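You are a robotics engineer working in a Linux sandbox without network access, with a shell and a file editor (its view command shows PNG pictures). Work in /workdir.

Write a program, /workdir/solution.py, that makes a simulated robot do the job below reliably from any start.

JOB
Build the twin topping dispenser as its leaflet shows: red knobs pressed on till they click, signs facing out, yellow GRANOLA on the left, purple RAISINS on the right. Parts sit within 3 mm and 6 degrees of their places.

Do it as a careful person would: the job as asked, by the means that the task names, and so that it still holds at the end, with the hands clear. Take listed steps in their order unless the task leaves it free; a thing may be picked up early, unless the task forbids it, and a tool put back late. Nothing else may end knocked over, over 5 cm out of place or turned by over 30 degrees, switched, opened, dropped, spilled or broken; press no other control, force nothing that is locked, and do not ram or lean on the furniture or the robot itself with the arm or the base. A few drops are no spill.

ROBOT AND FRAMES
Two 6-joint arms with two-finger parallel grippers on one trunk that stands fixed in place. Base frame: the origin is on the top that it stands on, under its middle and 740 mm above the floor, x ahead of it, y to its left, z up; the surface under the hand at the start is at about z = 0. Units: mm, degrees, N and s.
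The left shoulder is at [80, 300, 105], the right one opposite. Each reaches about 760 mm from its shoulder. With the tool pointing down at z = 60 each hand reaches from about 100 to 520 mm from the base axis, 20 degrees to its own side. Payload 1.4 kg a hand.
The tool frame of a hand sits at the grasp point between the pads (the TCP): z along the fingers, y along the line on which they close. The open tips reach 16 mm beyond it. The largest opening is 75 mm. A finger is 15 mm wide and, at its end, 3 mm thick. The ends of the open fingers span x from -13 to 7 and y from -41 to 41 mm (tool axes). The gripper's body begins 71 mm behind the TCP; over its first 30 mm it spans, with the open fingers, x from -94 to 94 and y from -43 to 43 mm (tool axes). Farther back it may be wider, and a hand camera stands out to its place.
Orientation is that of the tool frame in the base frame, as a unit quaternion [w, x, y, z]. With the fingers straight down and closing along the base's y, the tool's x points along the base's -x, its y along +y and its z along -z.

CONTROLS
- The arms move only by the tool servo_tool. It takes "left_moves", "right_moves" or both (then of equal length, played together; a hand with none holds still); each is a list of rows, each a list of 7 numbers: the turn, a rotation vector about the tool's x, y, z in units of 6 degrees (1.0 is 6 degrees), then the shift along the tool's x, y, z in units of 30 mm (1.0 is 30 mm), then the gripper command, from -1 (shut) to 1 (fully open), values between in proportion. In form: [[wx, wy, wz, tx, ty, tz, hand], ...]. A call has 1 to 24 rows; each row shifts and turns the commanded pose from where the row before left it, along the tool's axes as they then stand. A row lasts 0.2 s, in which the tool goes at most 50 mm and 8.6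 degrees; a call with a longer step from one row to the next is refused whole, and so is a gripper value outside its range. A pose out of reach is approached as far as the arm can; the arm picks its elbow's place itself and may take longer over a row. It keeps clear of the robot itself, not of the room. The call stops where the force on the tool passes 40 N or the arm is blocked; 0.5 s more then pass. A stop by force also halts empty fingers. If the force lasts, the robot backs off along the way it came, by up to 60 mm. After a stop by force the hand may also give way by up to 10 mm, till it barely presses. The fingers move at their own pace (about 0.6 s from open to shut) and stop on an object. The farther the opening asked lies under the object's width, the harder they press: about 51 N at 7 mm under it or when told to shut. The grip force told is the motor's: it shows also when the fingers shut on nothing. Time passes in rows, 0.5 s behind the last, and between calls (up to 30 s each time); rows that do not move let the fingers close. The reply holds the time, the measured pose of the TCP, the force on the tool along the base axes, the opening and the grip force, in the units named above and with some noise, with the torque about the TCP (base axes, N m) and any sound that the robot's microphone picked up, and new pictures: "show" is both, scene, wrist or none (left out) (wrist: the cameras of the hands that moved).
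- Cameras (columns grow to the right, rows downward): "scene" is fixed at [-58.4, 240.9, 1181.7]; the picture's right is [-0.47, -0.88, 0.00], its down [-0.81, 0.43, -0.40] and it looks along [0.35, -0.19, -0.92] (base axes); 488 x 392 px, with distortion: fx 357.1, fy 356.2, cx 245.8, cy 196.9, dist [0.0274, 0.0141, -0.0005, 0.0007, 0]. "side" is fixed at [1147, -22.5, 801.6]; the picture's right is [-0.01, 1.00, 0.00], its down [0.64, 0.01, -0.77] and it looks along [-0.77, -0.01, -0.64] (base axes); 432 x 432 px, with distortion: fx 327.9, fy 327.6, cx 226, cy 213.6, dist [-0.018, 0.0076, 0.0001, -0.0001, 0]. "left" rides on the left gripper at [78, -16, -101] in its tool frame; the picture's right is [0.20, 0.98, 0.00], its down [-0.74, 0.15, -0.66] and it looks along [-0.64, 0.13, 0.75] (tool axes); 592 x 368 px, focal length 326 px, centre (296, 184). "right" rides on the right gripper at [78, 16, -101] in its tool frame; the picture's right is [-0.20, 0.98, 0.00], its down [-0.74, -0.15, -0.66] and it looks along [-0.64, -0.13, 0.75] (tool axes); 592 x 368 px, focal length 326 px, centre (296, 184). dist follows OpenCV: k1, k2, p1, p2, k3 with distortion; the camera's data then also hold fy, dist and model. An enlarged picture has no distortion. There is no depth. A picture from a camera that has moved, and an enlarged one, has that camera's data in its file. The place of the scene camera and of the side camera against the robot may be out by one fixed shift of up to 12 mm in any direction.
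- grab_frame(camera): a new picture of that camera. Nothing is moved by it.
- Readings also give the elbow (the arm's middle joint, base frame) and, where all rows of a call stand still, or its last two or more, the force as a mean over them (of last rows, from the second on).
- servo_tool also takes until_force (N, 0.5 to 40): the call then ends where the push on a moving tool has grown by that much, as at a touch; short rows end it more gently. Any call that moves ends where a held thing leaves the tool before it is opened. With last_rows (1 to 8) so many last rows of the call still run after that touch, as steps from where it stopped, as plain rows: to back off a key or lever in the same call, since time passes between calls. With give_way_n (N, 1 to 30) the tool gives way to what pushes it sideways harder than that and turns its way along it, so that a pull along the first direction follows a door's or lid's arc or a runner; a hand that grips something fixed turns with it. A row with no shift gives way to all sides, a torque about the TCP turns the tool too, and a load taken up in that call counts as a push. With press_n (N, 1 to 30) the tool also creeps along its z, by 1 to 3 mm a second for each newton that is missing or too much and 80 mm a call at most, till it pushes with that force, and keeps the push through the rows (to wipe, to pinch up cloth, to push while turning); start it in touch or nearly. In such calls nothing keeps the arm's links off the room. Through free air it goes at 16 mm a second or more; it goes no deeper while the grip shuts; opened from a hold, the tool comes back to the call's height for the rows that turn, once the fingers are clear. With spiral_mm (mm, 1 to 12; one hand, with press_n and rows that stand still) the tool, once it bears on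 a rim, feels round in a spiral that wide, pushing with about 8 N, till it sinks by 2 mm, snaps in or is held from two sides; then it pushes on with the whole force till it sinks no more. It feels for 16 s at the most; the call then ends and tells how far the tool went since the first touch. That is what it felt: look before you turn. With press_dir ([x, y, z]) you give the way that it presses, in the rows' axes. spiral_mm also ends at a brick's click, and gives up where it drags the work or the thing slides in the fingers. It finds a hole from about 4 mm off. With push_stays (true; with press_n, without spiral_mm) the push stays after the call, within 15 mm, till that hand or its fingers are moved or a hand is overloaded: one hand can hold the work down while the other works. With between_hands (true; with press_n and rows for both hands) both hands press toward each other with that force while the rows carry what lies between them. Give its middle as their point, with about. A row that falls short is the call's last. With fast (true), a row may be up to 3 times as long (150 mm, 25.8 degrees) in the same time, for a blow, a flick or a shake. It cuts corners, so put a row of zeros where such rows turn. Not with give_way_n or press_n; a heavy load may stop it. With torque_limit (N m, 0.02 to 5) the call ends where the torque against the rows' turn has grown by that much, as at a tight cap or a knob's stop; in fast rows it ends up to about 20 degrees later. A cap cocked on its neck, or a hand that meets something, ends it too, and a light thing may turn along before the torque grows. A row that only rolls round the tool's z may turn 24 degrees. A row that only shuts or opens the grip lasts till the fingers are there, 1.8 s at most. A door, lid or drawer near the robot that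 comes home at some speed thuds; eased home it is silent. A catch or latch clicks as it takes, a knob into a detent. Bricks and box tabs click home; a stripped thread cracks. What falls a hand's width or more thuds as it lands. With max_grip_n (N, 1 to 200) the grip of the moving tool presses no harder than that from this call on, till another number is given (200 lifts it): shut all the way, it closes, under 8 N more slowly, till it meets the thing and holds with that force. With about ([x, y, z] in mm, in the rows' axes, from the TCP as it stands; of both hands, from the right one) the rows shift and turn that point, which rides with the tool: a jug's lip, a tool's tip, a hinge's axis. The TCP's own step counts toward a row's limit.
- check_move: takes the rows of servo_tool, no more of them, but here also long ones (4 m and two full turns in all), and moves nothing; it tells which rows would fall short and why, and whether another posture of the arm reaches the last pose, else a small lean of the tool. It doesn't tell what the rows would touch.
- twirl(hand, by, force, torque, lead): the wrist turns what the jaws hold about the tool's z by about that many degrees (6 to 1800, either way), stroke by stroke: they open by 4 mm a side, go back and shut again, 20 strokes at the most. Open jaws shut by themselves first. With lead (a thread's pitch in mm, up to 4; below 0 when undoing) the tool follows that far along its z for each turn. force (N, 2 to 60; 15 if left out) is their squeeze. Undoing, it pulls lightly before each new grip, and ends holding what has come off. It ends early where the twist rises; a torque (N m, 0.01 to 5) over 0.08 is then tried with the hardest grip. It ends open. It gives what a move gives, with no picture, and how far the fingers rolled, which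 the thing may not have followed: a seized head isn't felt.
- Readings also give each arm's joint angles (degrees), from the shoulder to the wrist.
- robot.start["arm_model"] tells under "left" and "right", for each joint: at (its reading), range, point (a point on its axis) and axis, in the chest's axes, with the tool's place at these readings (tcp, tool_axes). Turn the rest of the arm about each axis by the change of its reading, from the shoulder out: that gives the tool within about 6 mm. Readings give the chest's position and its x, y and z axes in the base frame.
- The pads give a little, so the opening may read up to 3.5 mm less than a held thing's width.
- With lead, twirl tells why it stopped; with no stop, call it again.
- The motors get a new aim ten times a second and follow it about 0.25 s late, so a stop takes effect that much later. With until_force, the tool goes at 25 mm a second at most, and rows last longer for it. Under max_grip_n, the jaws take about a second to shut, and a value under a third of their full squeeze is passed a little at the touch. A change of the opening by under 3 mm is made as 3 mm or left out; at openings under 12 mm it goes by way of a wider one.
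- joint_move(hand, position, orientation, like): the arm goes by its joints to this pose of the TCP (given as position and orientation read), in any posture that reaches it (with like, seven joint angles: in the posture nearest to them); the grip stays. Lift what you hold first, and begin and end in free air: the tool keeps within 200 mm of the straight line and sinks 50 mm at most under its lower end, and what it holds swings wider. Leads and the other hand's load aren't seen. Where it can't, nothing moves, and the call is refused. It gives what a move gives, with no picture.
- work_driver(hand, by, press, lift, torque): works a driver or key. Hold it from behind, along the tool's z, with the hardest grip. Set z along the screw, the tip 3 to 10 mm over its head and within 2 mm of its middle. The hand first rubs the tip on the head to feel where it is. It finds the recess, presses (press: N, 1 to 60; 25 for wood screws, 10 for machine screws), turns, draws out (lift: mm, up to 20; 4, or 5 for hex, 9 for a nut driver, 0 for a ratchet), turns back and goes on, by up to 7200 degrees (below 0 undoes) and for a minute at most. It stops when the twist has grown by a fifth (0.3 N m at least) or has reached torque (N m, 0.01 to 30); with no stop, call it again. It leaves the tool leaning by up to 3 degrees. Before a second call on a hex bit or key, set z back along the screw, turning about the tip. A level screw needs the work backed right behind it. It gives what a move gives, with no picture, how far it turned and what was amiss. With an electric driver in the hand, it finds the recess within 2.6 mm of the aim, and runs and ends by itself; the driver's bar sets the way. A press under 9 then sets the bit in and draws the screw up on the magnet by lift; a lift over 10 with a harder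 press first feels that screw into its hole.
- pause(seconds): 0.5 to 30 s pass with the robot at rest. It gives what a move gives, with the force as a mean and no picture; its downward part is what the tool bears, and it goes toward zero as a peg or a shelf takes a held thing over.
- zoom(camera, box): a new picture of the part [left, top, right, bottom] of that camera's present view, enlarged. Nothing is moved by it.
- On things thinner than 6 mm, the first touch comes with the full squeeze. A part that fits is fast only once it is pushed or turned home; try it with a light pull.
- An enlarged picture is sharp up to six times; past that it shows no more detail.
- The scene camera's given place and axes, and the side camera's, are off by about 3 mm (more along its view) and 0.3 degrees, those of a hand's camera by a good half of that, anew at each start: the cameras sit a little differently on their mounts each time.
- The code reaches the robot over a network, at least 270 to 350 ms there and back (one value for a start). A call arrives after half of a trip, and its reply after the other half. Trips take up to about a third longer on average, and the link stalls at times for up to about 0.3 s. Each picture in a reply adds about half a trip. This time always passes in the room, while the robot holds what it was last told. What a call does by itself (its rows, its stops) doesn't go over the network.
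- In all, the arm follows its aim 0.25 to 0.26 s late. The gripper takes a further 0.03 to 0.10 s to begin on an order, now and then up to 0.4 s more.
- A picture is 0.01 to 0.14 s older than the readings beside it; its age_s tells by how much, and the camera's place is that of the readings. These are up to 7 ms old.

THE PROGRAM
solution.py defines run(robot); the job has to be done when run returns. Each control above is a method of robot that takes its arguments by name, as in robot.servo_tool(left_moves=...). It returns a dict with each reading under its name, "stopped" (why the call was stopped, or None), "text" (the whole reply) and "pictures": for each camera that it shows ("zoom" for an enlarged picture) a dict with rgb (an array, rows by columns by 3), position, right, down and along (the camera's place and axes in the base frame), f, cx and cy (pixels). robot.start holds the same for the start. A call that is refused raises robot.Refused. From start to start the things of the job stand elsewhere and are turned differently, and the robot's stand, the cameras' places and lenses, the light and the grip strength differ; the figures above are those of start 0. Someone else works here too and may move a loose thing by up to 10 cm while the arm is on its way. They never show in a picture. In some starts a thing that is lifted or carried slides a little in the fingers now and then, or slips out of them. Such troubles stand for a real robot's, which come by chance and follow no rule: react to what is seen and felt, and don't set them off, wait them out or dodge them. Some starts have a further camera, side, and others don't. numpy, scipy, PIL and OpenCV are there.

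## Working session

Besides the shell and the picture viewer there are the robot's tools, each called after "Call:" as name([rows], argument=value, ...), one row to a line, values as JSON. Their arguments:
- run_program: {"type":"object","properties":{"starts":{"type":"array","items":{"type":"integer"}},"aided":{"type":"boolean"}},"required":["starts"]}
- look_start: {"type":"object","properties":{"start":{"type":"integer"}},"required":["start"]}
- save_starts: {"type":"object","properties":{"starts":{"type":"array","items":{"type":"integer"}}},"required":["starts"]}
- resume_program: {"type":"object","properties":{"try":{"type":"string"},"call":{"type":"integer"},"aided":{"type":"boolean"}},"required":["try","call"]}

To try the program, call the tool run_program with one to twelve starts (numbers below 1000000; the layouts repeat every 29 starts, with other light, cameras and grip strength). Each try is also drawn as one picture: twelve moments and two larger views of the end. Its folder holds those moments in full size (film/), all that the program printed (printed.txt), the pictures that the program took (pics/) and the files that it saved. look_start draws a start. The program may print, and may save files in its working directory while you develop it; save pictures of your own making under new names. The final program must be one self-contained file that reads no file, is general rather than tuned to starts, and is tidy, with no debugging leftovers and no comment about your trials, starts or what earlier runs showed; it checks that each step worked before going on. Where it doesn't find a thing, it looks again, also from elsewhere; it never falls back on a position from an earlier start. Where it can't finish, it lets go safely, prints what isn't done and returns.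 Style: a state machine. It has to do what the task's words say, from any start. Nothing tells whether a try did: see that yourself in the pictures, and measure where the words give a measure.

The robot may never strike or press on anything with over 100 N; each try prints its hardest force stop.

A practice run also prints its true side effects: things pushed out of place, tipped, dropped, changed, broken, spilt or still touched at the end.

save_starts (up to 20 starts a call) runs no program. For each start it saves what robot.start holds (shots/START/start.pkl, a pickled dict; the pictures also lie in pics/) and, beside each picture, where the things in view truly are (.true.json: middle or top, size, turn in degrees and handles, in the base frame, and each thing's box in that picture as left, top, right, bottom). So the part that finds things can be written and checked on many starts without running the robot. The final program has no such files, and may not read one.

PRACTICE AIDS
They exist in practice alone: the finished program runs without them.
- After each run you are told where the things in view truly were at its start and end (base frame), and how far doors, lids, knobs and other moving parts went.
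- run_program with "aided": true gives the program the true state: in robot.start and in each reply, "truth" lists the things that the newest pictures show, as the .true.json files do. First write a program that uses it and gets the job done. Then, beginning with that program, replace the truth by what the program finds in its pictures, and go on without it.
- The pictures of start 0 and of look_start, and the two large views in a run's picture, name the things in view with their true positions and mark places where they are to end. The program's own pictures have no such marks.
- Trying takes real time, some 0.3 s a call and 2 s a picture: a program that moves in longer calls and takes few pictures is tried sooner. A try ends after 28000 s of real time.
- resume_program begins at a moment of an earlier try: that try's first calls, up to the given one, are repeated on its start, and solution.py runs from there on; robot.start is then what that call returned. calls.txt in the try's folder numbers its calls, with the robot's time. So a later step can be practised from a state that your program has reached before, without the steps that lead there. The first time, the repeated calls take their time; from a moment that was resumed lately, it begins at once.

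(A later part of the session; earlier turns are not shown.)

```bash
cd /workdir && cat src/h_plan.py
```

```text
# ---------------------------------------------------------------- room, routes and holds

ROOMY = 45.0
CLUTTER_HEIGHT = 170.0
STAND_OFF = 28.0
LIFT = np.array(downward((20, 10, 5)), float)
VIA_POSTURES = np.array([(-10, 85, 60), (-15, 68, 55), (-25, 55, 45), (10, 55, 55), (-45, 92, 75)], float)


def ball_gaps(balls, others):
    """For each ball, the gap to the nearest of the other balls."""
    a, b = balls[..., :3], others[..., :3]
    square = (a ** 2).sum(-1)[..., None] - 2 * a @ np.swapaxes(b, -1, -2) + (b ** 2).sum(-1)[..., None, :]
    return (np.sqrt(np.maximum(square, 0)) - others[..., None, :, 3]).min(-1) - balls[..., 3]


def thing_gaps(balls, things):
    """For each ball, the gap to the nearest of the things, up to ROOMY."""
    rows = balls.reshape(-1, 4)
    gap, size = np.full(len(rows), ROOMY), (rows[:, :3] ** 2).sum(1)
    for thing in things:
        middle = thing.middle
        near = np.flatnonzero(size - 2 * rows[:, :3] @ middle + middle @ middle < (thing.shape.radius + ROOMY + rows[:, 3]) ** 2)
        if len(near):
            distance = thing.shape.distance(apply(inv(thing.pose), rows[near, :3]))
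            gap[near] = np.minimum(gap[near], distance - rows[near, 3])
    return gap.reshape(balls.shape[:-1])


def skin_balls(shape):
    return np.c_[shape.skin, np.zeros(len(shape.skin))]


def backward(tools, out=Z):
    """The direction in which an open hand comes away from a hold."""
    return unit(out - tools[..., :3, 2])


def lifted(q, via, share):
    """Postures with the shoulder, elbow and wrist bent by a share toward those of a via."""
    return q + share * np.isin(range(6), (1, 2, 3)) * (np.r_[0, via, 0, 0] - q)


def spare(width, letting_go=False):
    """The opening with which a hand comes to or leaves a thing of this width."""
    return np.clip(width + (9 if letting_go else 18), NARROWEST, WIDEST)


class Chart:
    """Where the scene camera has seen bare table, and where something unknown of up to CLUTTER_HEIGHT."""

    LOW, CELL, SIZE = np.array([-400.0, -1200.0]), 4.0, (400, 600)
    UNSEEN, BARE, TAKEN = range(3)

    def __init__(self, camera):
        self.camera, self.cells = camera, np.full(self.SIZE, self.UNSEEN, np.uint8)
        self.measure()

    def measure(self):
        taken = np.uint8(self.cells == self.TAKEN)
        bulky = cv2.morphologyEx(taken, cv2.MORPH_OPEN, cv2.getStructuringElement(cv2.MORPH_ELLIPSE, (11, 11)))
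        self.distances = {name: self.CELL * cv2.distanceTransform(np.uint8(free), cv2.DIST_L2, 3).clip(0, 999)
                          for name, free in dict(taken=taken == 0, bulky=bulky == 0, doubtful=self.cells == self.BARE).items()}

    def update(self, view, things):
        """What the robot hides in this view stays as it was."""
        own = np.zeros(view.sight.shape, np.uint8)
        for thing in things:
            outline = view.project(apply(thing.pose, thing.shape.hull))[0]
            cv2.fillConvexPoly(own, cv2.convexHull(outline.round().astype(np.int32)), 1)
        own, robot = cv2.dilate(own, np.ones((13, 13))), cv2.dilate(np.uint8(view.sight < 9999), np.ones((21, 21)))
        known = robot | own
        levels = cv2.GaussianBlur(view.levels(), (0, 0), 1.0)
        slope = np.hypot(cv2.Sobel(levels, -1, 1, 0), cv2.Sobel(levels, -1, 0, 1)).max(2) / 8
        marks, _ = ndimage.label((slope > max(2.2, 7 * view.grain())) & (known == 0))
        busy = cv2.dilate(np.uint8((np.bincount(marks.ravel()) > 25)[marks] & (marks > 0)), np.ones((7, 7)))
        areas, _ = ndimage.label((busy | known) == 0)
        rim = cv2.dilate(own, np.ones((5, 5))) > own
        touching = np.bincount(areas[rim], minlength=areas.max() + 1) > 20
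        blobs, _ = ndimage.label(~(touching[areas] & (areas > 0)) & (known == 0))
        hugging = np.bincount(blobs[rim], minlength=blobs.max() + 1)
        free = (np.bincount(blobs.ravel()) < 300 + 14 * hugging)[blobs] | (blobs == 0)
        seen = np.uint8(np.where(robot, self.UNSEEN, np.where(free, self.BARE, self.TAKEN)))
        grid = np.dstack([np.moveaxis(np.indices(self.SIZE), 0, -1) * self.CELL + self.LOW, np.zeros(self.SIZE)])
        cells = cv2.remap(seen, np.float32(view.project(grid)[0]), None, cv2.INTER_NEAREST, borderValue=self.TAKEN)
        self.cells = np.where(cells == self.UNSEEN, self.cells, cells)
        self.measure()

    def gaps(self, balls, what="taken"):
        """For each ball, how far it is at least from unknown things, from the bulky ones alone, or from all that is
        doubtful, unseen table included."""
        eye = self.camera.pose[:3, 3]
        scale = eye[2] / np.maximum(eye[2] - balls[..., 2], 100)
        shadow = eye[:2] + (balls[..., :2] - eye[:2]) * scale[..., None]
        i, j = np.moveaxis(np.clip((shadow - self.LOW) / self.CELL + 0.5, 0, np.subtract(self.SIZE, 1)).astype(int), -1, 0)
        aside = self.distances[what][i, j] / scale
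        if what != "doubtful":
            aside = np.maximum(aside, 130 - np.hypot(balls[..., 0] - 60, np.abs(balls[..., 1]) - 300))
        return np.maximum(aside, balls[..., 2] - CLUTTER_HEIGHT) - balls[..., 3]


class Bench:
    """What stands on the table, and how much room that leaves to the arms."""

    def __init__(self, rig):
        self.rig, self.kinds, self.things = rig, make_kinds(), []
        self.random = np.random.default_rng(0)
        self.taboo, self.chart, self.lost, self.busy = [], Chart(rig.cameras["scene"]), [], np.zeros((0, 3))

    def all(self, name):
        return [t for t in self.things if t.kind.name == name]

    @property
    def stand(self):
        return self.all("stand")[0]

    def body_gaps(self, arm, balls):
        """For each posture, the gap between the arm and the rest of the robot, leaving out the other arm."""
        hand, links = balls[..., :-LINK_COUNT:2, :], balls[..., -LINK_COUNT:, :]
        return np.min([ball_gaps(hand, KEEP_OUT).min(-1), ball_gaps(hand, links[..., :len(LINK_BALLS[1]), :]).min(-1) + 3,
                       ball_gaps(links, MAST).min(-1) + 10], axis=0)

    def room(self, arm, q):
        """For each posture, the least gap around the arm and its load as things now stand."""
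        balls = arm.balls(q, arm.opening if arm.load is None else arm.gap)
        other = self.rig.arms[OTHER[arm.name]]
        if arm.load is not None:
            balls = np.concatenate([carry(arm.frames(q)[..., 6, :, :] @ arm.load.local, skin_balls(arm.load.shape)), balls], -2)
        gaps = np.minimum(thing_gaps(balls, [t for t in self.things if t is not arm.load]), balls[..., 2] - balls[..., 3])
        gaps = np.minimum(gaps, np.maximum(self.chart.gaps(balls) + 15, 12))
        neighbour = ball_gaps(balls[..., ::2, :], other.balls(other.q, other.gap)[::2]).min(-1) - 15
        return np.min([gaps.min(-1), self.body_gaps(arm, balls), neighbour], axis=0)

    def shortfall(self, arm, corners, ends, margin):
        """By how much a way misses the margin, which may shrink toward the ends to the room that is there."""
        q = np.vstack([corners[0], paced(arm, corners, 20)])
        if leeway(q).min() < min(leeway(q[[0, -1]]).min(), 2) - 0.5:
            return np.inf
        way = np.cumsum(np.r_[0, np.linalg.norm(np.diff(arm.reading_at(q)[:, :3, 3], axis=0), axis=1)])
        need = np.minimum(np.minimum(ends[0] + margin / 200 * way, ends[1] + margin / 200 * (way[-1] - way)) - 2, margin)
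        return (need - self.room(arm, q)).max()

    def escape(self, arm, start, swing):
        """Grow a tree of small steps out of a tight spot till the way up, and outward by swing degrees, is free."""
        nodes, parents, needs, tried = [start], [0], [min(self.room(arm, start[None])[0] - 1.5, 14)], np.zeros(1)
        for _ in range(40):
            q = np.array(nodes)
            above = lifted(q, VIA_POSTURES[2], 1)
            above[:, 0] = np.clip(above[:, 0] + swing * SIDE[arm.name], -140, 140)
            worth = np.linalg.norm(q - above, axis=1) - 2 * np.array(needs) + 6 * tried + self.random.normal(0, 2, len(q))
            chosen = np.argsort(worth)[:8]
            k = chosen[0]
            if self.shortfall(arm, [q[k], above[k]], (needs[k] + 2, ROOMY), 14) <= 0:
                corners = [above[k]]
                while k:
                    corners.append(q[k])
                    k = parents[k]
                return corners[::-1]
            tried[chosen] += 1
            source = np.repeat(chosen, 10)
            step = self.random.normal(0, (1.6, 1.6, 2, 3.5, 3.5, 5), (len(source), 6)) + 2 * unit(above - q)[source]
            rooms = self.room(arm, q[source] + np.multiply.outer((0.5, 1), step))
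            good = np.flatnonzero((rooms.min(0) > np.array(needs)[source]) & (leeway(q[source] + step) > 1.5))
            nodes += list(q[source[good]] + step[good])
            parents += list(source[good])
            needs += [min(max(needs[source[i]], rooms[1, i] - 5), 14) for i in good]
            tried = np.pad(tried, (0, len(good)))
        return []

    def arch(self, arm, start, goal, margin):
        """The corners of the shortest way over the via postures that keeps the margin, or None."""
        ends = self.room(arm, np.array([start, goal]))
        routes = [[start, goal]]
        for via, a, b in itertools.product(VIA_POSTURES, (0, 0.3, 0.6, 1), (0, 0.3, 0.6, 1)):
            routes += [[start, *(lifted(q, via, share) for q, share in ((start, a), (goal, b)) if share), goal]] * bool(a + b)
        routes.sort(key=lambda corners: np.linalg.norm(np.diff(corners, axis=0), axis=1).sum())
        return next((corners[1:] for corners in routes if self.shortfall(arm, corners, ends, margin) <= 0), None)

    def route(self, arm, goal):
        """Corners in joint space that lead the arm to the goal with room to spare."""
        corners = self.arch(arm, arm.goal, goal, 26)
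        for swing in (0, 40):
            if not corners:
                up, down = ([q, *self.escape(arm, q, swing)] for q in (arm.goal, goal))
                middle = self.arch(arm, up[-1], down[-1], 11)
                corners = middle and up[1:] + middle + down[-2::-1]
        if not corners:
            raise Setback(f"the {arm.name} arm finds no free way")
        return corners

    def viewpoints(self, arm, point, near, far):
        """Postures from which the arm's camera has the point in its picture beyond the fingers, and its places."""
        q = self.random.uniform((-120, -60, 30, -20, -75, -110), (120, 75, 160, 88, 75, 110), (12000, 6))
        cameras = arm.frames(q)[:, 6] @ arm.camera.local
        eyes = cameras[:, :3, 3].copy()
        along, distance = unit(point - eyes), np.linalg.norm(point - eyes, axis=1)
        right = unit(cross(cameras[:, :3, 1], along))
        cameras[:, :3, :3] = np.stack([right, cross(along, right), along], -1)
        aims = np.array([turn(X, -15) @ turn(Y, a) for a in (-22, -11, 0, 11, 22)])
        q = arm.solve(cameras @ aims[np.arange(len(q)) % len(aims)] @ inv(arm.camera.local))
        good = (leeway(q) > 6) & (distance > near) & (distance < far) & (along[:, 2] < -0.05) & (eyes[:, 2] > 70)
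        return q[good], eyes[good]

    def exposure(self, eye, points, balls, but):
        """How many of the points neither the things nor the balls hide from an eye."""
        points = points[~shadowed(eye, points, balls)]
        for thing in self.things:
            if thing is not but and len(points) and shadowed(eye, points, np.r_[thing.middle, thing.shape.radius][None]).any():
                points = points[~thing.shape.hides(*(apply(inv(thing.pose), p) for p in (eye, points)))]
        return len(points)

    def vantage(self, arm, points, near, far, liking, postures=None):
        """The cost of the best posture from which the arm's camera sees the points, and that posture. Liking rates
        the lines of sight; the other arm is to be left room for its postures."""
        other, point = self.rig.arms[OTHER[arm.name]], points.mean(0)
        busy = other.balls(np.array([other.goal] if postures is None else postures), other.gap)
        q, eyes = self.viewpoints(arm, point, near, far)
        frame, eye = point + 40 * np.vstack([np.eye(3), -np.eye(3)]), arm.camera.pose[:3, 3]
        covered = any(f.shape.hides(apply(inv(f.pose), eye), apply(inv(f.pose), frame)).any() for f in arm.fingers)
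        if postures is not None and self.rig.sees(arm.name, frame) > 0.9 and not covered:
            q, eyes = np.vstack([q, arm.goal]), np.vstack([eyes, eye])
        way = np.linalg.norm(q - arm.goal, axis=1)
        cost = np.linalg.norm(eyes - point, axis=1) / far - liking(unit(eyes - point)) + np.minimum(way / 40, 0.6) + way / 400 \
            + np.maximum(150 - SIDE[arm.name] * eyes[:, 1], 0) / 200 * (postures is not None)
        index = np.argsort(cost)[:500]
        index = index[ball_gaps(arm.balls(q[index], arm.gap)[:, ::3], busy.reshape(-1, 4)[::3]).min(1, initial=999) > 75][:200]
        index = index[self.room(arm, q[index]) > 30][:60]
        blockers = np.vstack([busy[-1], FURNITURE])
        costs = [cost[k] - 4 * self.exposure(eyes[k], points, blockers, other.load) / len(points) for k in index]
        return (min(costs), q[index[np.argmin(costs)]]) if costs else (np.inf, arm.goal)

    def base_of(self, kind, station):
        return next((base for base in self.all(kind.base) if base.station == station is not None), None)

    def seat(self, kind, station):
        """Where a part belongs, following the part that it sits on."""
        place, base = self.stand.pose @ shift(STATIONS[station], 0, 0), self.base_of(kind, station)
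        if base is None:
            return place @ kind.seat
        own = base.kind.twin(base.pose, place @ base.kind.seat) @ inv(base.kind.seat)
        step = (apply(own, kind.seat[:3, 3]) - apply(place, kind.seat[:3, 3])) * ((0.5, 0.5, 1) if kind.name == "cover" else 1)
        yaw = 0 if base.kind.name == "wheel" else yaw_of(inv(place) @ own)
        at = apply(place, kind.seat[:3, 3]) + step
        seat = place @ turn(Z, yaw) @ kind.seat
        return moved(seat, at - seat[:3, 3])

    @contextlib.contextmanager
    def supposing(self, thing, station):
        """For a while, take a part to be in its seat."""
        local, thing.pose = thing.local, self.seat(thing.kind, station)
        try:
            yield
        finally:
            thing.local = local

    def free_spots(self, thing, count=7):
        """Spots on the table, far apart, with room for the thing and a hand."""
        grid = np.array([(x, y, 25, 0) for x in range(100, 561, 20) for y in range(-640, 641, 20)], float)
        others = [t for t in self.things if t is not thing]
        size = 0.8 * thing.shape.radius + norm(thing.shape.middle[:2])
        gap = np.min([thing_gaps(grid + (0, 0, 0, size), others), ball_gaps(grid, FURNITURE) - size - 25,
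                      self.chart.gaps(grid, "doubtful") - size - 10], axis=0)
        spots = []
        worth = np.where(gap > min(12, gap.max() - 1), gap, -999)
        worth -= np.maximum(200 - np.linalg.norm(grid[:, None, :2] - self.busy[:, :2], axis=2).min(1, initial=999), 0)
        while len(spots) < count and worth.max() > -500:
            middle = 1 if len(spots) < 4 else 0.1
            spots.append(grid[np.argmax(worth - middle * 0.25 * np.abs(grid[:, 1]) - 0.1 * np.abs(grid[:, 0] - 300)), :2])
            worth[np.linalg.norm(grid[:, :2] - spots[-1], axis=1) < 90] = -999
        return spots


class Site:
    """A place where a thing may be taken or left. For each arm and hold it tells the cost, and the twin pose of the
    thing and the way that suit best."""

    def __init__(self, bench, thing, holds, pose=None, station=None, ways=None):
        kind = thing.kind
        self.bench, self.thing, self.station = bench, thing, station
        self.others = [t for t in bench.things if t is not thing]
        self.pose = pose if station is None else bench.seat(kind, station)
        self.own_ways = ways is None and station is not None
        self.ways = ways = kind.ways if self.own_ways else LIFT if ways is None else ways
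        if station is not None:
            ways = ways @ bench.stand.pose[:3, :3].T
        self.out = unit(ways[0, -3] - ways[0, -2])
        self.lenience = 3.0 * (np.arange(len(holds)) == 0) * thing.carried
        poses, widths, costs = (np.array(c) for c in zip(*holds))
        twin, way, hold = np.indices((len(kind.symmetry), len(ways), len(holds))).reshape(3, -1)
        tools = self.pose @ kind.symmetry[twin] @ poses[hold]
        extra = 0.5 * costs[hold] + np.array([self.way_cost(w) for w in ways])[way]
        total = np.array([self.rate(arm, tools, widths[hold], ways[way], hold, extra) for arm in bench.rig.arms.values()])
        total = total.reshape(2, -1, len(holds))
        self.cost, best = total.min(1), total.argmin(1)
        self.twin, self.way = kind.symmetry[best // len(ways)], best % len(ways)

    def way_cost(self, way):
        """A high release costs a little; the load has to pass the loose things and start in free air."""
        if not self.own_ways:
            return 0.0
        balls = carry(np.array([moved(self.pose, o) for o in np.linspace(way[0], way[1], 5)]), skin_balls(self.thing.shape))
        loose = [t for t in self.others if t.parent is None and t is not self.bench.stand]
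        gap = min(thing_gaps(balls, loose).min(), thing_gaps(balls[0], self.others).min() + 4,
                  ball_gaps(balls, FURNITURE).min())
        return 0.08 * way[-1, 2] + 0.3 * max(norm(way[-1, :2]) - 2, 0) + (max(15 - gap, 0) / 8) ** 2 if gap > 4 else np.inf

    def rate(self, arm, tools, widths, ways, holds, extra):
        bench, held = self.bench, moved(tools, ways[:, -1])
        index = np.flatnonzero((tools[:, 2, 2] < 0.3) & np.isfinite(extra))
        index = index[leeway(arm.solve(held[index])) > 2]
        away, offsets = backward(tools[index], self.out), ways[index]
        stops = [moved(held[index], d * away) for d in (0, 12, STAND_OFF)] \
            + [moved(tools[index], offset) for offset in (offsets[:, 0], offsets[:, :2].mean(1), offsets[:, 1], offsets[:, -1])]
        q = arm.solve(np.stack(stops, 1))
        least = leeway(q).min(1)
        sight = apply(inv(arm.mount), (self.pose[:3, 3] - tools[index, :3, 3])[:, None] @ tools[index, :3, :3])[:, 0]
        cost = extra[index] + (np.maximum(16 - least, 0) / 9) ** 2 + (q[:, 0, 5] / 130) ** 2 + (q[:, 0, 4] / 110) ** 2 \
            + 2 * ramp(np.abs(sight[:, 1]) / sight[:, 2].clip(1), 0.4, 0.8) ** 2
        if self.own_ways and self.thing.kind.name == "knob":
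            led = q[:, 0] + arm.bend(q[:, 0], self.pose[:3, 3]) @ bench.stand.pose[:3, :3] @ (26 * THRUST)
            cost += (np.maximum(np.maximum(led - HIGH, LOW - led).max(1), 0) / 7) ** 2
        for failed in (posture for who, posture in bench.taboo if who is arm):
            cost += 6 * np.exp(-((q - failed) ** 2).sum(-1).min(1) / 15 ** 2)
        opening = np.where(np.arange(len(stops)) < 3, spare(widths[index], self.station is not None)[:, None],
                           np.where(widths[index] > 0, widths[index], NARROWEST)[:, None])
        keep = least > 2
        for part in (slice(0, 1), slice(1, None)):
            if part.start:
                keep &= best_few(np.where(keep, cost, np.inf), holds[index], 6)
            index, q, cost, opening = index[keep], q[keep], cost[keep], opening[keep]
            balls = arm.balls(q[:, part], opening[:, part])
            slack = np.minimum(balls[..., 3], 12) / 2
            gap = (thing_gaps(balls, self.others) - slack).min((1, 2), initial=99)
            gap = np.minimum(gap, bench.body_gaps(arm, balls).min(1) - 3)
            floor = (balls[..., 2] - balls[..., 3] - slack).min((1, 2), initial=99)
            own = balls[:, :3 - part.start, :-LINK_COUNT]
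            local = apply(inv(self.pose), own[..., :3] - ways[index, -1, None, None])
            fits = (self.thing.shape.distance(local) - own[..., 3]).min((1, 2), initial=99) > 0.7
            cost += 0.7 * (np.maximum(8 - gap, 0) / 5) ** 2
            for what, most, start in (("taken", 3, -8), ("bulky", 9, 0)):
                cost += most * ramp(-bench.chart.gaps(balls, what).min((1, 2), initial=99), start, 30)
            lenience = self.lenience[holds[index]]
            keep = (gap + lenience > 0.5) & (floor + lenience > -0.5) & (fits | (lenience > 0))
        total = np.full(len(tools), np.inf)
        total[index[keep]] = cost[keep]
        return total


def best_few(cost, groups, count):
    """Which costs are among the lowest few of their group."""
    order = np.lexsort((cost, groups))
    rank = np.arange(len(order)) - np.searchsorted(groups[order], groups[order])
    return (rank < count)[np.argsort(order)]


class Move:
    """One arm takes a thing with one hold at one site and leaves it at another."""

    def __init__(self, cost, source, target, side, number, holds):
        self.cost, self.thing, self.target = cost, target.thing, target
        self.arm = list(target.bench.rig.arms.values())[side]
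        self.hold, self.width = holds[number][:2]
        self.twin = target.twin[side, number]
        self.way = target.ways[target.way[side, number]]
        if target.own_ways:
            self.twin = self.thing.kind.lean @ self.twin
        if source is not None:
            self.hold, self.twin = source.twin[side, number] @ self.hold, self.twin @ inv(source.twin[side, number])


RELAY_COST = 4.0


def plan_push(bench, thing, short):
    """The move in which a hand pushes a pan home by its tab."""
    holds, start = pushes((0, thing.shape.lower[1], 14), 8), -short - 6
    way = np.array([(0, start, 20), (0, start, 0), (0, start / 2, 0), (0, 0, 0)])
    site = Site(bench, thing, holds, station=thing.station, ways=way[None])
    return Move(site.cost.min(), None, site, *np.unravel_index(site.cost.argmin(), site.cost.shape), holds)


def attitudes_down():
    return np.array([around @ turn(Y, 180 - lean) @ roll for lean in range(5, 78, 12)
                     for around in turns(Z, 18) for roll in turns(Z, 12)])


def plan_drop(bench, arm):
    """A tool pose in which the load, however it hangs, is as upright as may be and just above a free spot."""
    load, attitudes = arm.load, attitudes_down()
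    hang = attitudes @ load.local
    bottom = carry(hang, skin_balls(load.shape))[..., 2].min(1)
    hand = carry(attitudes, arm.hand_balls(arm.gap + 12))
    lowest = np.minimum((hand[..., 2] - hand[..., 3]).min(1) - 2, bottom)
    middles = hang[:, :2, :3] @ load.shape.middle + hang[:, :2, 3]
    tools = np.concatenate([moved(attitudes, np.c_[spot - middles, 2 - lowest]) for spot in bench.free_spots(load)])
    cost = np.resize(0.3 * (bottom - lowest) - 10 * hang[:, 2, 2], len(tools))
    q = arm.solve(np.stack([tools, moved(tools, STAND_OFF * Z)], 1))
    order = np.argsort(cost)
    order = order[leeway(q[order]).min(1) > 5][:300]
    order = order[bench.room(arm, q[order, 1]) > 12]
    if not len(order):
        raise Setback(f"there is no place for the {load.kind.name}")
    return tools[order[0]]


def plan_brace(bench, arm, station, busy):
    """Tool poses, fingertips and forces with which an arm can hold the stand down clear of the busy balls, the best first."""
    spots = np.array([(x, y, 85) for x in (-116, 0, 116) for y in (-22, 10, 42)] + [(x, -68, 9) for x in (-120, 0, 120)], float)
    worth = (1 - 0.55 * ramp(np.abs(spots[:, 0] - 1.5 * STATIONS[station]), 0, 230)) * (1 - 0.3 * ramp(spots[:, 1], 0, 50))
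    attitudes = attitudes_down()
    fingers = carry(attitudes, arm.hand_balls(0.0)[:2 * len(FINGER_BALLS)])
    lowest = fingers[np.arange(len(fingers)), np.argmin(fingers[..., 2] - fingers[..., 3], axis=1)]
    spot, attitude = np.indices((len(spots), len(attitudes))).reshape(2, -1)
    tips = apply(bench.stand.pose, spots)[spot]
    tools = moved(attitudes[attitude], tips - lowest[attitude, :3] + lowest[attitude, 3:] * Z)
    q = arm.solve(np.stack([moved(tools, 9 * Z), moved(tools, STAND_OFF * Z)], 1))
    index = np.flatnonzero(leeway(q).min(1) > 4)
    bend = -arm.bend(q[index, 0], tips[index])[..., 2]
    force = np.minimum(22 / np.abs(bend).max(1), 25)
    led = q[index, 0] + 1.4 * force[:, None] * bend
    cost = (np.maximum(10 - leeway(led), 0) / 6) ** 2 + (q[index, 0, 5] / 130) ** 2 - worth[spot[index]] * force / 4
    order = np.argsort(cost)
    order = order[(cost[order] < -0.5) & (leeway(led[order]) > 1)]
    for part in np.array_split(order, len(order) // 40 + 1):
        for postures in (led, q[index, 0], q[index, 1]):
            part = part[ball_gaps(arm.balls(postures[part], 0.0)[:, ::2], busy[::2]).min(1, initial=99) > 28]
        part = part[np.all(bench.room(arm, q[index[part]]) > (6.5, 10), axis=1)]
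        if len(part):
            yield tools[index[part[0]]], tips[index[part[0]]], force[part[0]]


def plan_move(bench, thing, station, carrier=None, width=None, patience=6.0):
    """The first move that brings the thing to its seat, by way of the table if it has to be taken anew.
    With no station, the move that puts it on a free spot."""
    holds = thing.kind.holds if carrier is None else [(inv(thing.local), width, 0.0)]
    source = Site(bench, thing, holds, thing.pose) if carrier is None else None
    taking = source.cost if source else np.array([[0 if arm is carrier else np.inf] for arm in bench.rig.arms.values()])

    def best_move(target, rest):
        total = taking + target.cost[:, :len(taking.T)] + rest
        return Move(total.min(), source, target, *np.unravel_index(total.argmin(), total.shape), holds)

    def spots():
        return [Site(bench, thing, holds, flat(x, y, yaw) @ rest) for x, y in bench.free_spots(thing)
                for rest in (thing.kind.rests if thing.tumbled else thing.kind.perches) for period in [thing.kind.period(rest)]
                for yaw in np.arange(0, period - 1, 45 if period > 180 else 30)]

    if station is None:
        return min((best_move(site, 0) for site in spots()), key=lambda move: move.cost)
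    seat = Site(bench, thing, holds, station=station)
    direct = best_move(seat, 0)
    penalty = RELAY_COST * (1 + thing.relays + (thing.kind.name in SIGNS))
    if direct.cost < patience + penalty - RELAY_COST or np.isinf(taking).all():
        return direct
    if carrier is not None:
        holds = holds + thing.kind.holds
        seat = Site(bench, thing, holds, station=station)
    relays = spots()
    costs = np.array([site.cost.ravel() for site in relays])
    rest = (costs + seat.cost.ravel()).min(1) + penalty
    hops = np.array([(costs + row).min(1) for row in costs]) + penalty
    for _ in range(2):
        rest = np.minimum(rest, (hops + rest).min(1))
    return min([direct] + [best_move(site, value) for site, value in zip(relays, rest)], key=lambda move: move.cost)


def plan_rescue(bench):
    """A move for a sign or cover that the hoppers, once in their seats, would shut off from both hands; or None."""
    def cost(thing):
        return Site(bench, thing, thing.kind.holds, thing.pose).cost.min()

    hoppers, bench.busy = bench.all("hopper"), bench.stand.middle[None]
    for thing in [t for name in (*SIGNS, "cover") for t in bench.all(name) if t.parent is None and not t.relays]:
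        with bench.supposing(hoppers[0], 0), bench.supposing(hoppers[-1], 1):
            later = cost(thing)
        if later > 2 * RELAY_COST:
            move = plan_move(bench, thing, None)
            if move.cost < later - RELAY_COST:
                return move
    bench.busy = np.zeros((0, 3))
    return None


def plan_clearing(bench, plan, cost, thing, station):
    """A move that takes away the loose part which makes a plan cost so much, or None."""
    bench.busy = np.array([thing.middle, apply(bench.seat(thing.kind, station), thing.shape.middle)])
    options = []
    loose = [t for t in bench.things if t.parent is None or t.kind.name == "cover" and thing.parent is not None]
    for blocker in [t for t in loose if t is not thing and t.kind.holds and t.relays < 3]:
        if np.linalg.norm(bench.busy - blocker.middle, axis=1).min() < 150 + blocker.shape.radius:
            things, bench.things = bench.things, [t for t in bench.things if t is not blocker]
            eased, bench.things = plan().cost, things
            if eased + 2 * RELAY_COST < cost:
                move = plan_move(bench, blocker, None)
                options.append((eased + move.cost + 2 * RELAY_COST, move))
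    total, move = min(options, key=lambda pair: pair[0], default=(np.inf, None))
    return move if total < cost else None
```

```bash
cd /workdir && cat src/g_kinds.py; cat tools/fall.py
```

```text
# ---------------------------------------------------------------- how each kind of part is held and put in

PAD = np.array([-2.0, 0.0, 8.0])


def pinch(point, axis, width, cost=0.0, depth=PAD[2]):
    """Holds (tool pose in the part, width, cost) that close along an axis on a point, from all around that axis."""
    axis = unit(axis)
    first = unit(cross(axis, X if abs(axis[2]) > 0.9 else Z))
    frame = axes_pose(point, first, axis, cross(first, axis))
    return [(frame @ flip @ lean @ shift(-PAD[0], 0, -depth), width, cost) for flip in turns(Z, 2) for lean in turns(Y, 40)]


def pushes(point, lowest):
    """Holds in which the fingertips, a little apart, stand before a point to push it along y."""
    finger = FINGER_BALLS + (0, NARROWEST / 2, 0, 0)
    holds = []
    for lean, side, roll in itertools.product(range(0, 61, 15), range(-40, 41, 20), turns(Z, 8)):
        tool = turn(X, 180 + lean) @ turn(Y, side) @ roll
        x, y, z, r = carry(tool, np.vstack([finger, finger * (1, -1, 1, 1)])).T
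        rise = lowest - (z - r).min()
        first = np.argmax(np.where(z + rise - r < 2 * point[2] - lowest, y + r, -np.inf))
        holds.append((moved(tool, (point[0] - x[first], point[1] - 1 - y[first] - r[first], rise)), 0.0, 0.0))
    return holds


def shallow(point, axis, width, face, cost):
    """Holds that close along an axis on a flat thing and reach almost through to its far face, at point."""
    holds = []
    for tool, _, _ in pinch(point, axis, width):
        tips = carry(tool, FINGER_BALLS * (1, 0, 1, 1))
        first = tips[np.argmin(tips[:, :3] @ face - tips[:, 3])]
        holds += [(moved(tool, point + first[3] * face - first[:3]), width, cost)] * int(tool[:3, 2] @ face < -0.75)
    return holds


def downward(heights, drops=(0,)):
    """Ways straight down, one for each height at which the part may be let go."""
    return [[(0, 0, h) for h in (*heights, drop)] for drop in drops]


SIGNS, BASES = ("granola", "raisins"), ("housing", "hopper")
HALF_TURN = turn(Z, 180)
LOOKALIKES = {"stand": [HALF_TURN], "pan": [HALF_TURN], "housing": [turn(Z, 90)], "wheel": [HALF_TURN],
              "hopper": list(turns(Z, 4)[1:]), "leaflet": [shift(105, 0, 0), shift(-105, 0, 0)]}

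PLAY = {"pan": (2.2, 7, 4), "chute": (1.5, 1.5, 5), "housing": (2, 2, 4), "wheel": (1.8, 1.4, 4), "knob": (1.3, 4, 1.3),
        "hopper": (2, 2, 4), "granola": (1.3, 2, 4), "raisins": (1.3, 2, 4), "cover": (2.4, 2.4, 4)}
THRUST = np.array([0, 1, -0.55])
FALLS = {"pan": [(182.9, 0)], "chute": [(180, 0), (76.2, 0)], "housing": [(180, 0), (90, 0), (0, 90)], "wheel": [(-58, 0)],
         "knob": [(61, 0), (180, 0)], "hopper": [(180, 0), (-90, 0), (0, 90), (0, -90), (96, 0)],
         "granola": [(90, 0), (-90, 0)], "raisins": [(90, 0), (-90, 0)], "cover": [(151, 0), (180, 0)]}
SPINS = {"chute": Z, "knob": Z, "wheel": Y}
WEIGHTS = {"hopper": 1.3, "granola": 0.1, "raisins": 0.1}
CLARITY = {"hopper": 0.64, "leaflet": 0.8}
LEANS = {"pan": hinged((0, 52, 0), X, -1.8), **dict.fromkeys(SIGNS, hinged((0, 2, 0), X, 4))}
MISFITS = {"pan": [shift(0, -4, 0), shift(0, -9, 0), shift(0, 3, 0) @ hinged((0, -52, 0), X, 4.4),
                   shift(3.5, 0, 0) @ hinged((-37, 0, 0), Y, -4.3), shift(-3.5, 0, 0) @ hinged((37, 0, 0), Y, 4.3)],
           "wheel": [shift(0, 0, 4), shift(0, 0, 9), turn(Y, 20), turn(Y, 40)],
           **dict.fromkeys(SIGNS, [shift(0, 0, 12), shift(0, 0, 25)])}


class Kind:
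    """Each way lists offsets from the seat: those where the part is lined up, one just inside the base part,
    and the one where it is let go."""

    def __init__(self, name, shape, symmetry=None, holds=(), seat=None, base=None, ways=()):
        self.name, self.shape, self.seat, self.base = name, shape, seat, base
        self.symmetry = np.eye(4)[None] if symmetry is None else symmetry
        self.looks = [np.eye(4)] + LOOKALIKES.get(name, [])
        self.misfits = [np.eye(4)] + MISFITS.get(name, [shift(0, 0, 4), shift(0, 0, 9)])
        self.weight, self.lean, self.clarity = WEIGHTS.get(name, 0.5), LEANS.get(name, np.eye(4)), CLARITY.get(name, 1)
        self.ways = np.array(ways, float)
        rests = [turn(X, a) @ turn(Y, b) for a, b in [(0, 0), *FALLS.get(name, [])]]
        self.rests = [moved(R, -Z * apply(R, shape.hull)[:, 2].min()) for R in rests]
        self.perches = self.rests[:2 if name == "knob" else 1]
        self.delivered = moved(self.rests[0], 4 * Z * (name in SIGNS))
        twins = {min(map(tuple, (self.symmetry @ hold[0] + 1e-4).round(1).reshape(-1, 16))): hold for hold in holds}
        self.holds = list(twins.values())
        self.play, self.spin = np.array(PLAY.get(name, (1, 1, 1))), SPINS.get(name, np.zeros(3))
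        self.lead = shape.skin[shape.skin[:, 2] < 26]

    def period(self, rest):
        """The turn on the table after which the thing looks the same again."""
        return 360 / np.isclose((rest @ self.symmetry @ inv(rest))[:, 2, 2], 1).sum()

    def twin(self, pose, like):
        """Of the poses that look the same as this one, the one nearest to like."""
        twins = pose @ self.symmetry
        best = twins[np.argmax((twins[:, :3, :3] * like[:3, :3]).sum((1, 2)))]
        return best @ turn(self.spin * rotvec(inv(best) @ like))


def make_kinds():
    quarters = turns(Z, 4)[:, :3, :3]
    pan = pinch((0, -65.5, 16), X, 27.2, 0, 10) + pinch((0, 53.2, 13), Y, 2.4, 1, 10) \
        + [h for x in (-38.8, 38.8) for y in (0, -37) for h in pinch((x, y, 14), X, 2.4, 1 - y / 37, 10)] \
        + [h for x in (-24, 24) for h in pinch((x, -53.2, 13), Y, 2.4, 2, 10)]
    housing = pinch((0, 0, 28), X, 58) + pinch((0, 0, 22), Y, 58, 1) + pinch((27.5, 0, 33), X, 3, 4) \
        + [h for x in (-15, 15) for h in pinch((x, 27.5, 34), Y, 3, 6, 10)]
    wheel = pinch((0, 0, 17), X, 24.6) + pinch((9.25, 0, 16), Y, 44, 2, 10) + pinch((0, -41, 0), X, 10, 1.5)
    hopper = [h for R in quarters for y in (-27, 0, 27) for h in pinch(R @ (46.75, y, 94), R @ X, 2.5, abs(y) / 15)]
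    sign = pinch((0, 0, 33), Y, 4, 0.5, 11) + pinch((0, 0, 32), X, 50, 0, 11) \
        + [h for side in (1, -1) for h in shallow(np.array([0, -1.4 * side, 29]), X, 50, side * Y, 3)]
    cover = [h for a in range(0, 90, 18) for h in pinch((0, 0, 23), turn(Z, a)[:3, 0], 23.4, 0, 9)]
    along_wall = [[(0, -11, 42), (0, -0.2, 29), (0, -0.2, 20.5), (0, 0.6, drop)] for drop in (14, 17, 20)]
    signs = [Kind(name, sign_shape(tint), None, sign, shift(0, -50.7, 195), "hopper", along_wall)
             for name, tint in zip(SIGNS, ("yellow", "purple"))]
    under_shelf = [[(x, y, z), (0, short, z), (0, short, 10), (0, short, drop), (0, end, drop)]
                   for x, y in ((0, -87), (-120, -25), (120, -25)) for z in (18, 40)
                   for short, end, drop in ((-8, 1.5, 0.7), (-20, -17, 1.5))]
    kinds = [
        Kind("stand", stand_shape()), Kind("rack", rack_shape(), turns(Z, 2)), Kind("leaflet", leaflet_shape()),
        Kind("pan", pan_shape(), None, pan, shift(0, -18.7, 9.8), None, under_shelf),
        Kind("chute", chute_shape(), turns(Z, 24), pinch((0, 0, 33), X, 57) + pinch((0, 0, 17), X, 43.4, 2), shift(0, 0, 57.4), None,
             downward((62, 31, 23), (0, 8, 12, 16))),
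        Kind("housing", housing_shape(), turns(Z, 2), housing, shift(0, 0, 95.4), None, downward((32, 16, 6), (0, 3))),
        Kind("wheel", wheel_shape(), turns(Y, 6), wheel, shift(0, 0, 127.6), "housing", downward((44, 19.5, 7), (0, 3))),
        Kind("knob", knob_shape(), turns(Z, 24), pinch((0, 0, 22), X, 40.8) + pinch((0, 0, 22), X, 40.8, 5, 12),
             shift(0, -38.5, 127.6) @ ALONG_Y, "wheel", [[(0, -y, 0) for y in (32, 18, 9, 4)]]),
        Kind("hopper", hopper_shape(), None, hopper, shift(0, 0, 127.6), "housing", downward((34, 11.5, 2))),
        *signs,
        Kind("cover", cover_shape(), turns(Z, 4), cover, shift(0, 0, 226.6), "hopper", downward((24, 10, 3), (0, 2)))]
    return {kind.name: kind for kind in kinds}


STOCK = {"leaflet": 1, "stand": 1, "pan": 2, "wheel": 2, "knob": 2, "granola": 1, "raisins": 1, "rack": 1, "housing": 2,
         "cover": 2, "chute": 2, "hopper": 2}
STEPS = (("pan", "pan"), ("chute", "chute"), ("housing", "housing"), ("wheel", "wheel"), ("knob", "knob"),
         ("hopper", "hopper"), SIGNS, ("cover", "cover"))


class Thing(Node):
    """A thing that lies on the table, rides in a hand, or sits at a station of the stand."""

    def __init__(self, kind, pose):
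        super().__init__(pose, shape=kind.shape)
        self.kind, self.station, self.relays = kind, None, 0
        self.fell = self.tumbled = self.unread = self.proven = self.stuck = False

    def lie_at(self, pose):
        self.ride_on(None, pose)
        self.tumbled, self.unread = pose[2, 2] < 0.9, self.kind.name in SIGNS

    def ride_on(self, parent, pose):
        self.parent = parent
        self.pose = pose

    @property
    def carried(self):
        return self.parent is not None and not isinstance(self.parent, Thing)

    @property
    def middle(self):
        return apply(self.pose, self.shape.middle)
# fall.py kinds trials : can a part that lies on one of its sides be brought in?
import sys
_a=sys.argv;sys.argv=_a[:1]
exec(open('/workdir/tools/fake.py').read().split("if __name__")[0])
def trial(n,name,r,rng):
    R=Fake(n);job=R.job=Job(R);job.n=n;job.sight.views=[None];out.clear();job.step();job.step();b=job.bench
    Sight.reconsider=lambda s,v,t:setattr(t,'fell',False);Sight.convinces=lambda s,t:True;Rig.view=lambda *a:None
    for step in STEPS:
        if name in step:
            k=step.index(name) if name in SIGNS else rng.integers(2)
            o=[t for t in b.all(step[1-k]) if t.station is None][0];o.ride_on(b.stand,b.seat(o.kind,1-k));o.station=1-k;o.unread=False
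            break
        for k,nm in enumerate(step):
            t=[t for t in b.all(nm) if t.station is None][0];t.ride_on(b.stand,b.seat(t.kind,k));t.station=k
    t=[t for t in b.all(name) if t.station is None][0];home=t.middle
    for _ in range(999):
        p=home+rng.uniform(.1,1.1)*(b.stand.middle-home)+rng.normal(0,70,3);P=flat(*p[:2],rng.uniform(0,360))@t.kind.rests[r]
        balls=carry(P,skin_balls(t.shape))
        if thing_gaps(balls,[o for o in b.things if o is not t]).min()>3 and ball_gaps(balls,FURNITURE).min()>5 and 60<p[0]<560: break
    t.lie_at(P);t.unread=False;n0=len(out);rel=0
    for _ in range(150):
        if t.station is not None or job.mishaps>1: break
        rel+=job.state.__name__=='set_down';job.step()
    return ('%d'%rel if t.station is not None else 'X(%d:%d,%d)'%(n,*p[:2]))
def main():
    for name in _a[1].split(','):
        name,*only=name.split(':')
        for r in (map(int,only) if only else range(len(_K[name].rests))):
            rng=np.random.default_rng(r);t0=time.process_time()
            _print(name,r,' '.join(trial(int(rng.integers(29)),name,r,rng) for _ in range(int(_a[2]))),'cpu %.0f'%(time.process_time()-t0),flush=True)
main()
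```

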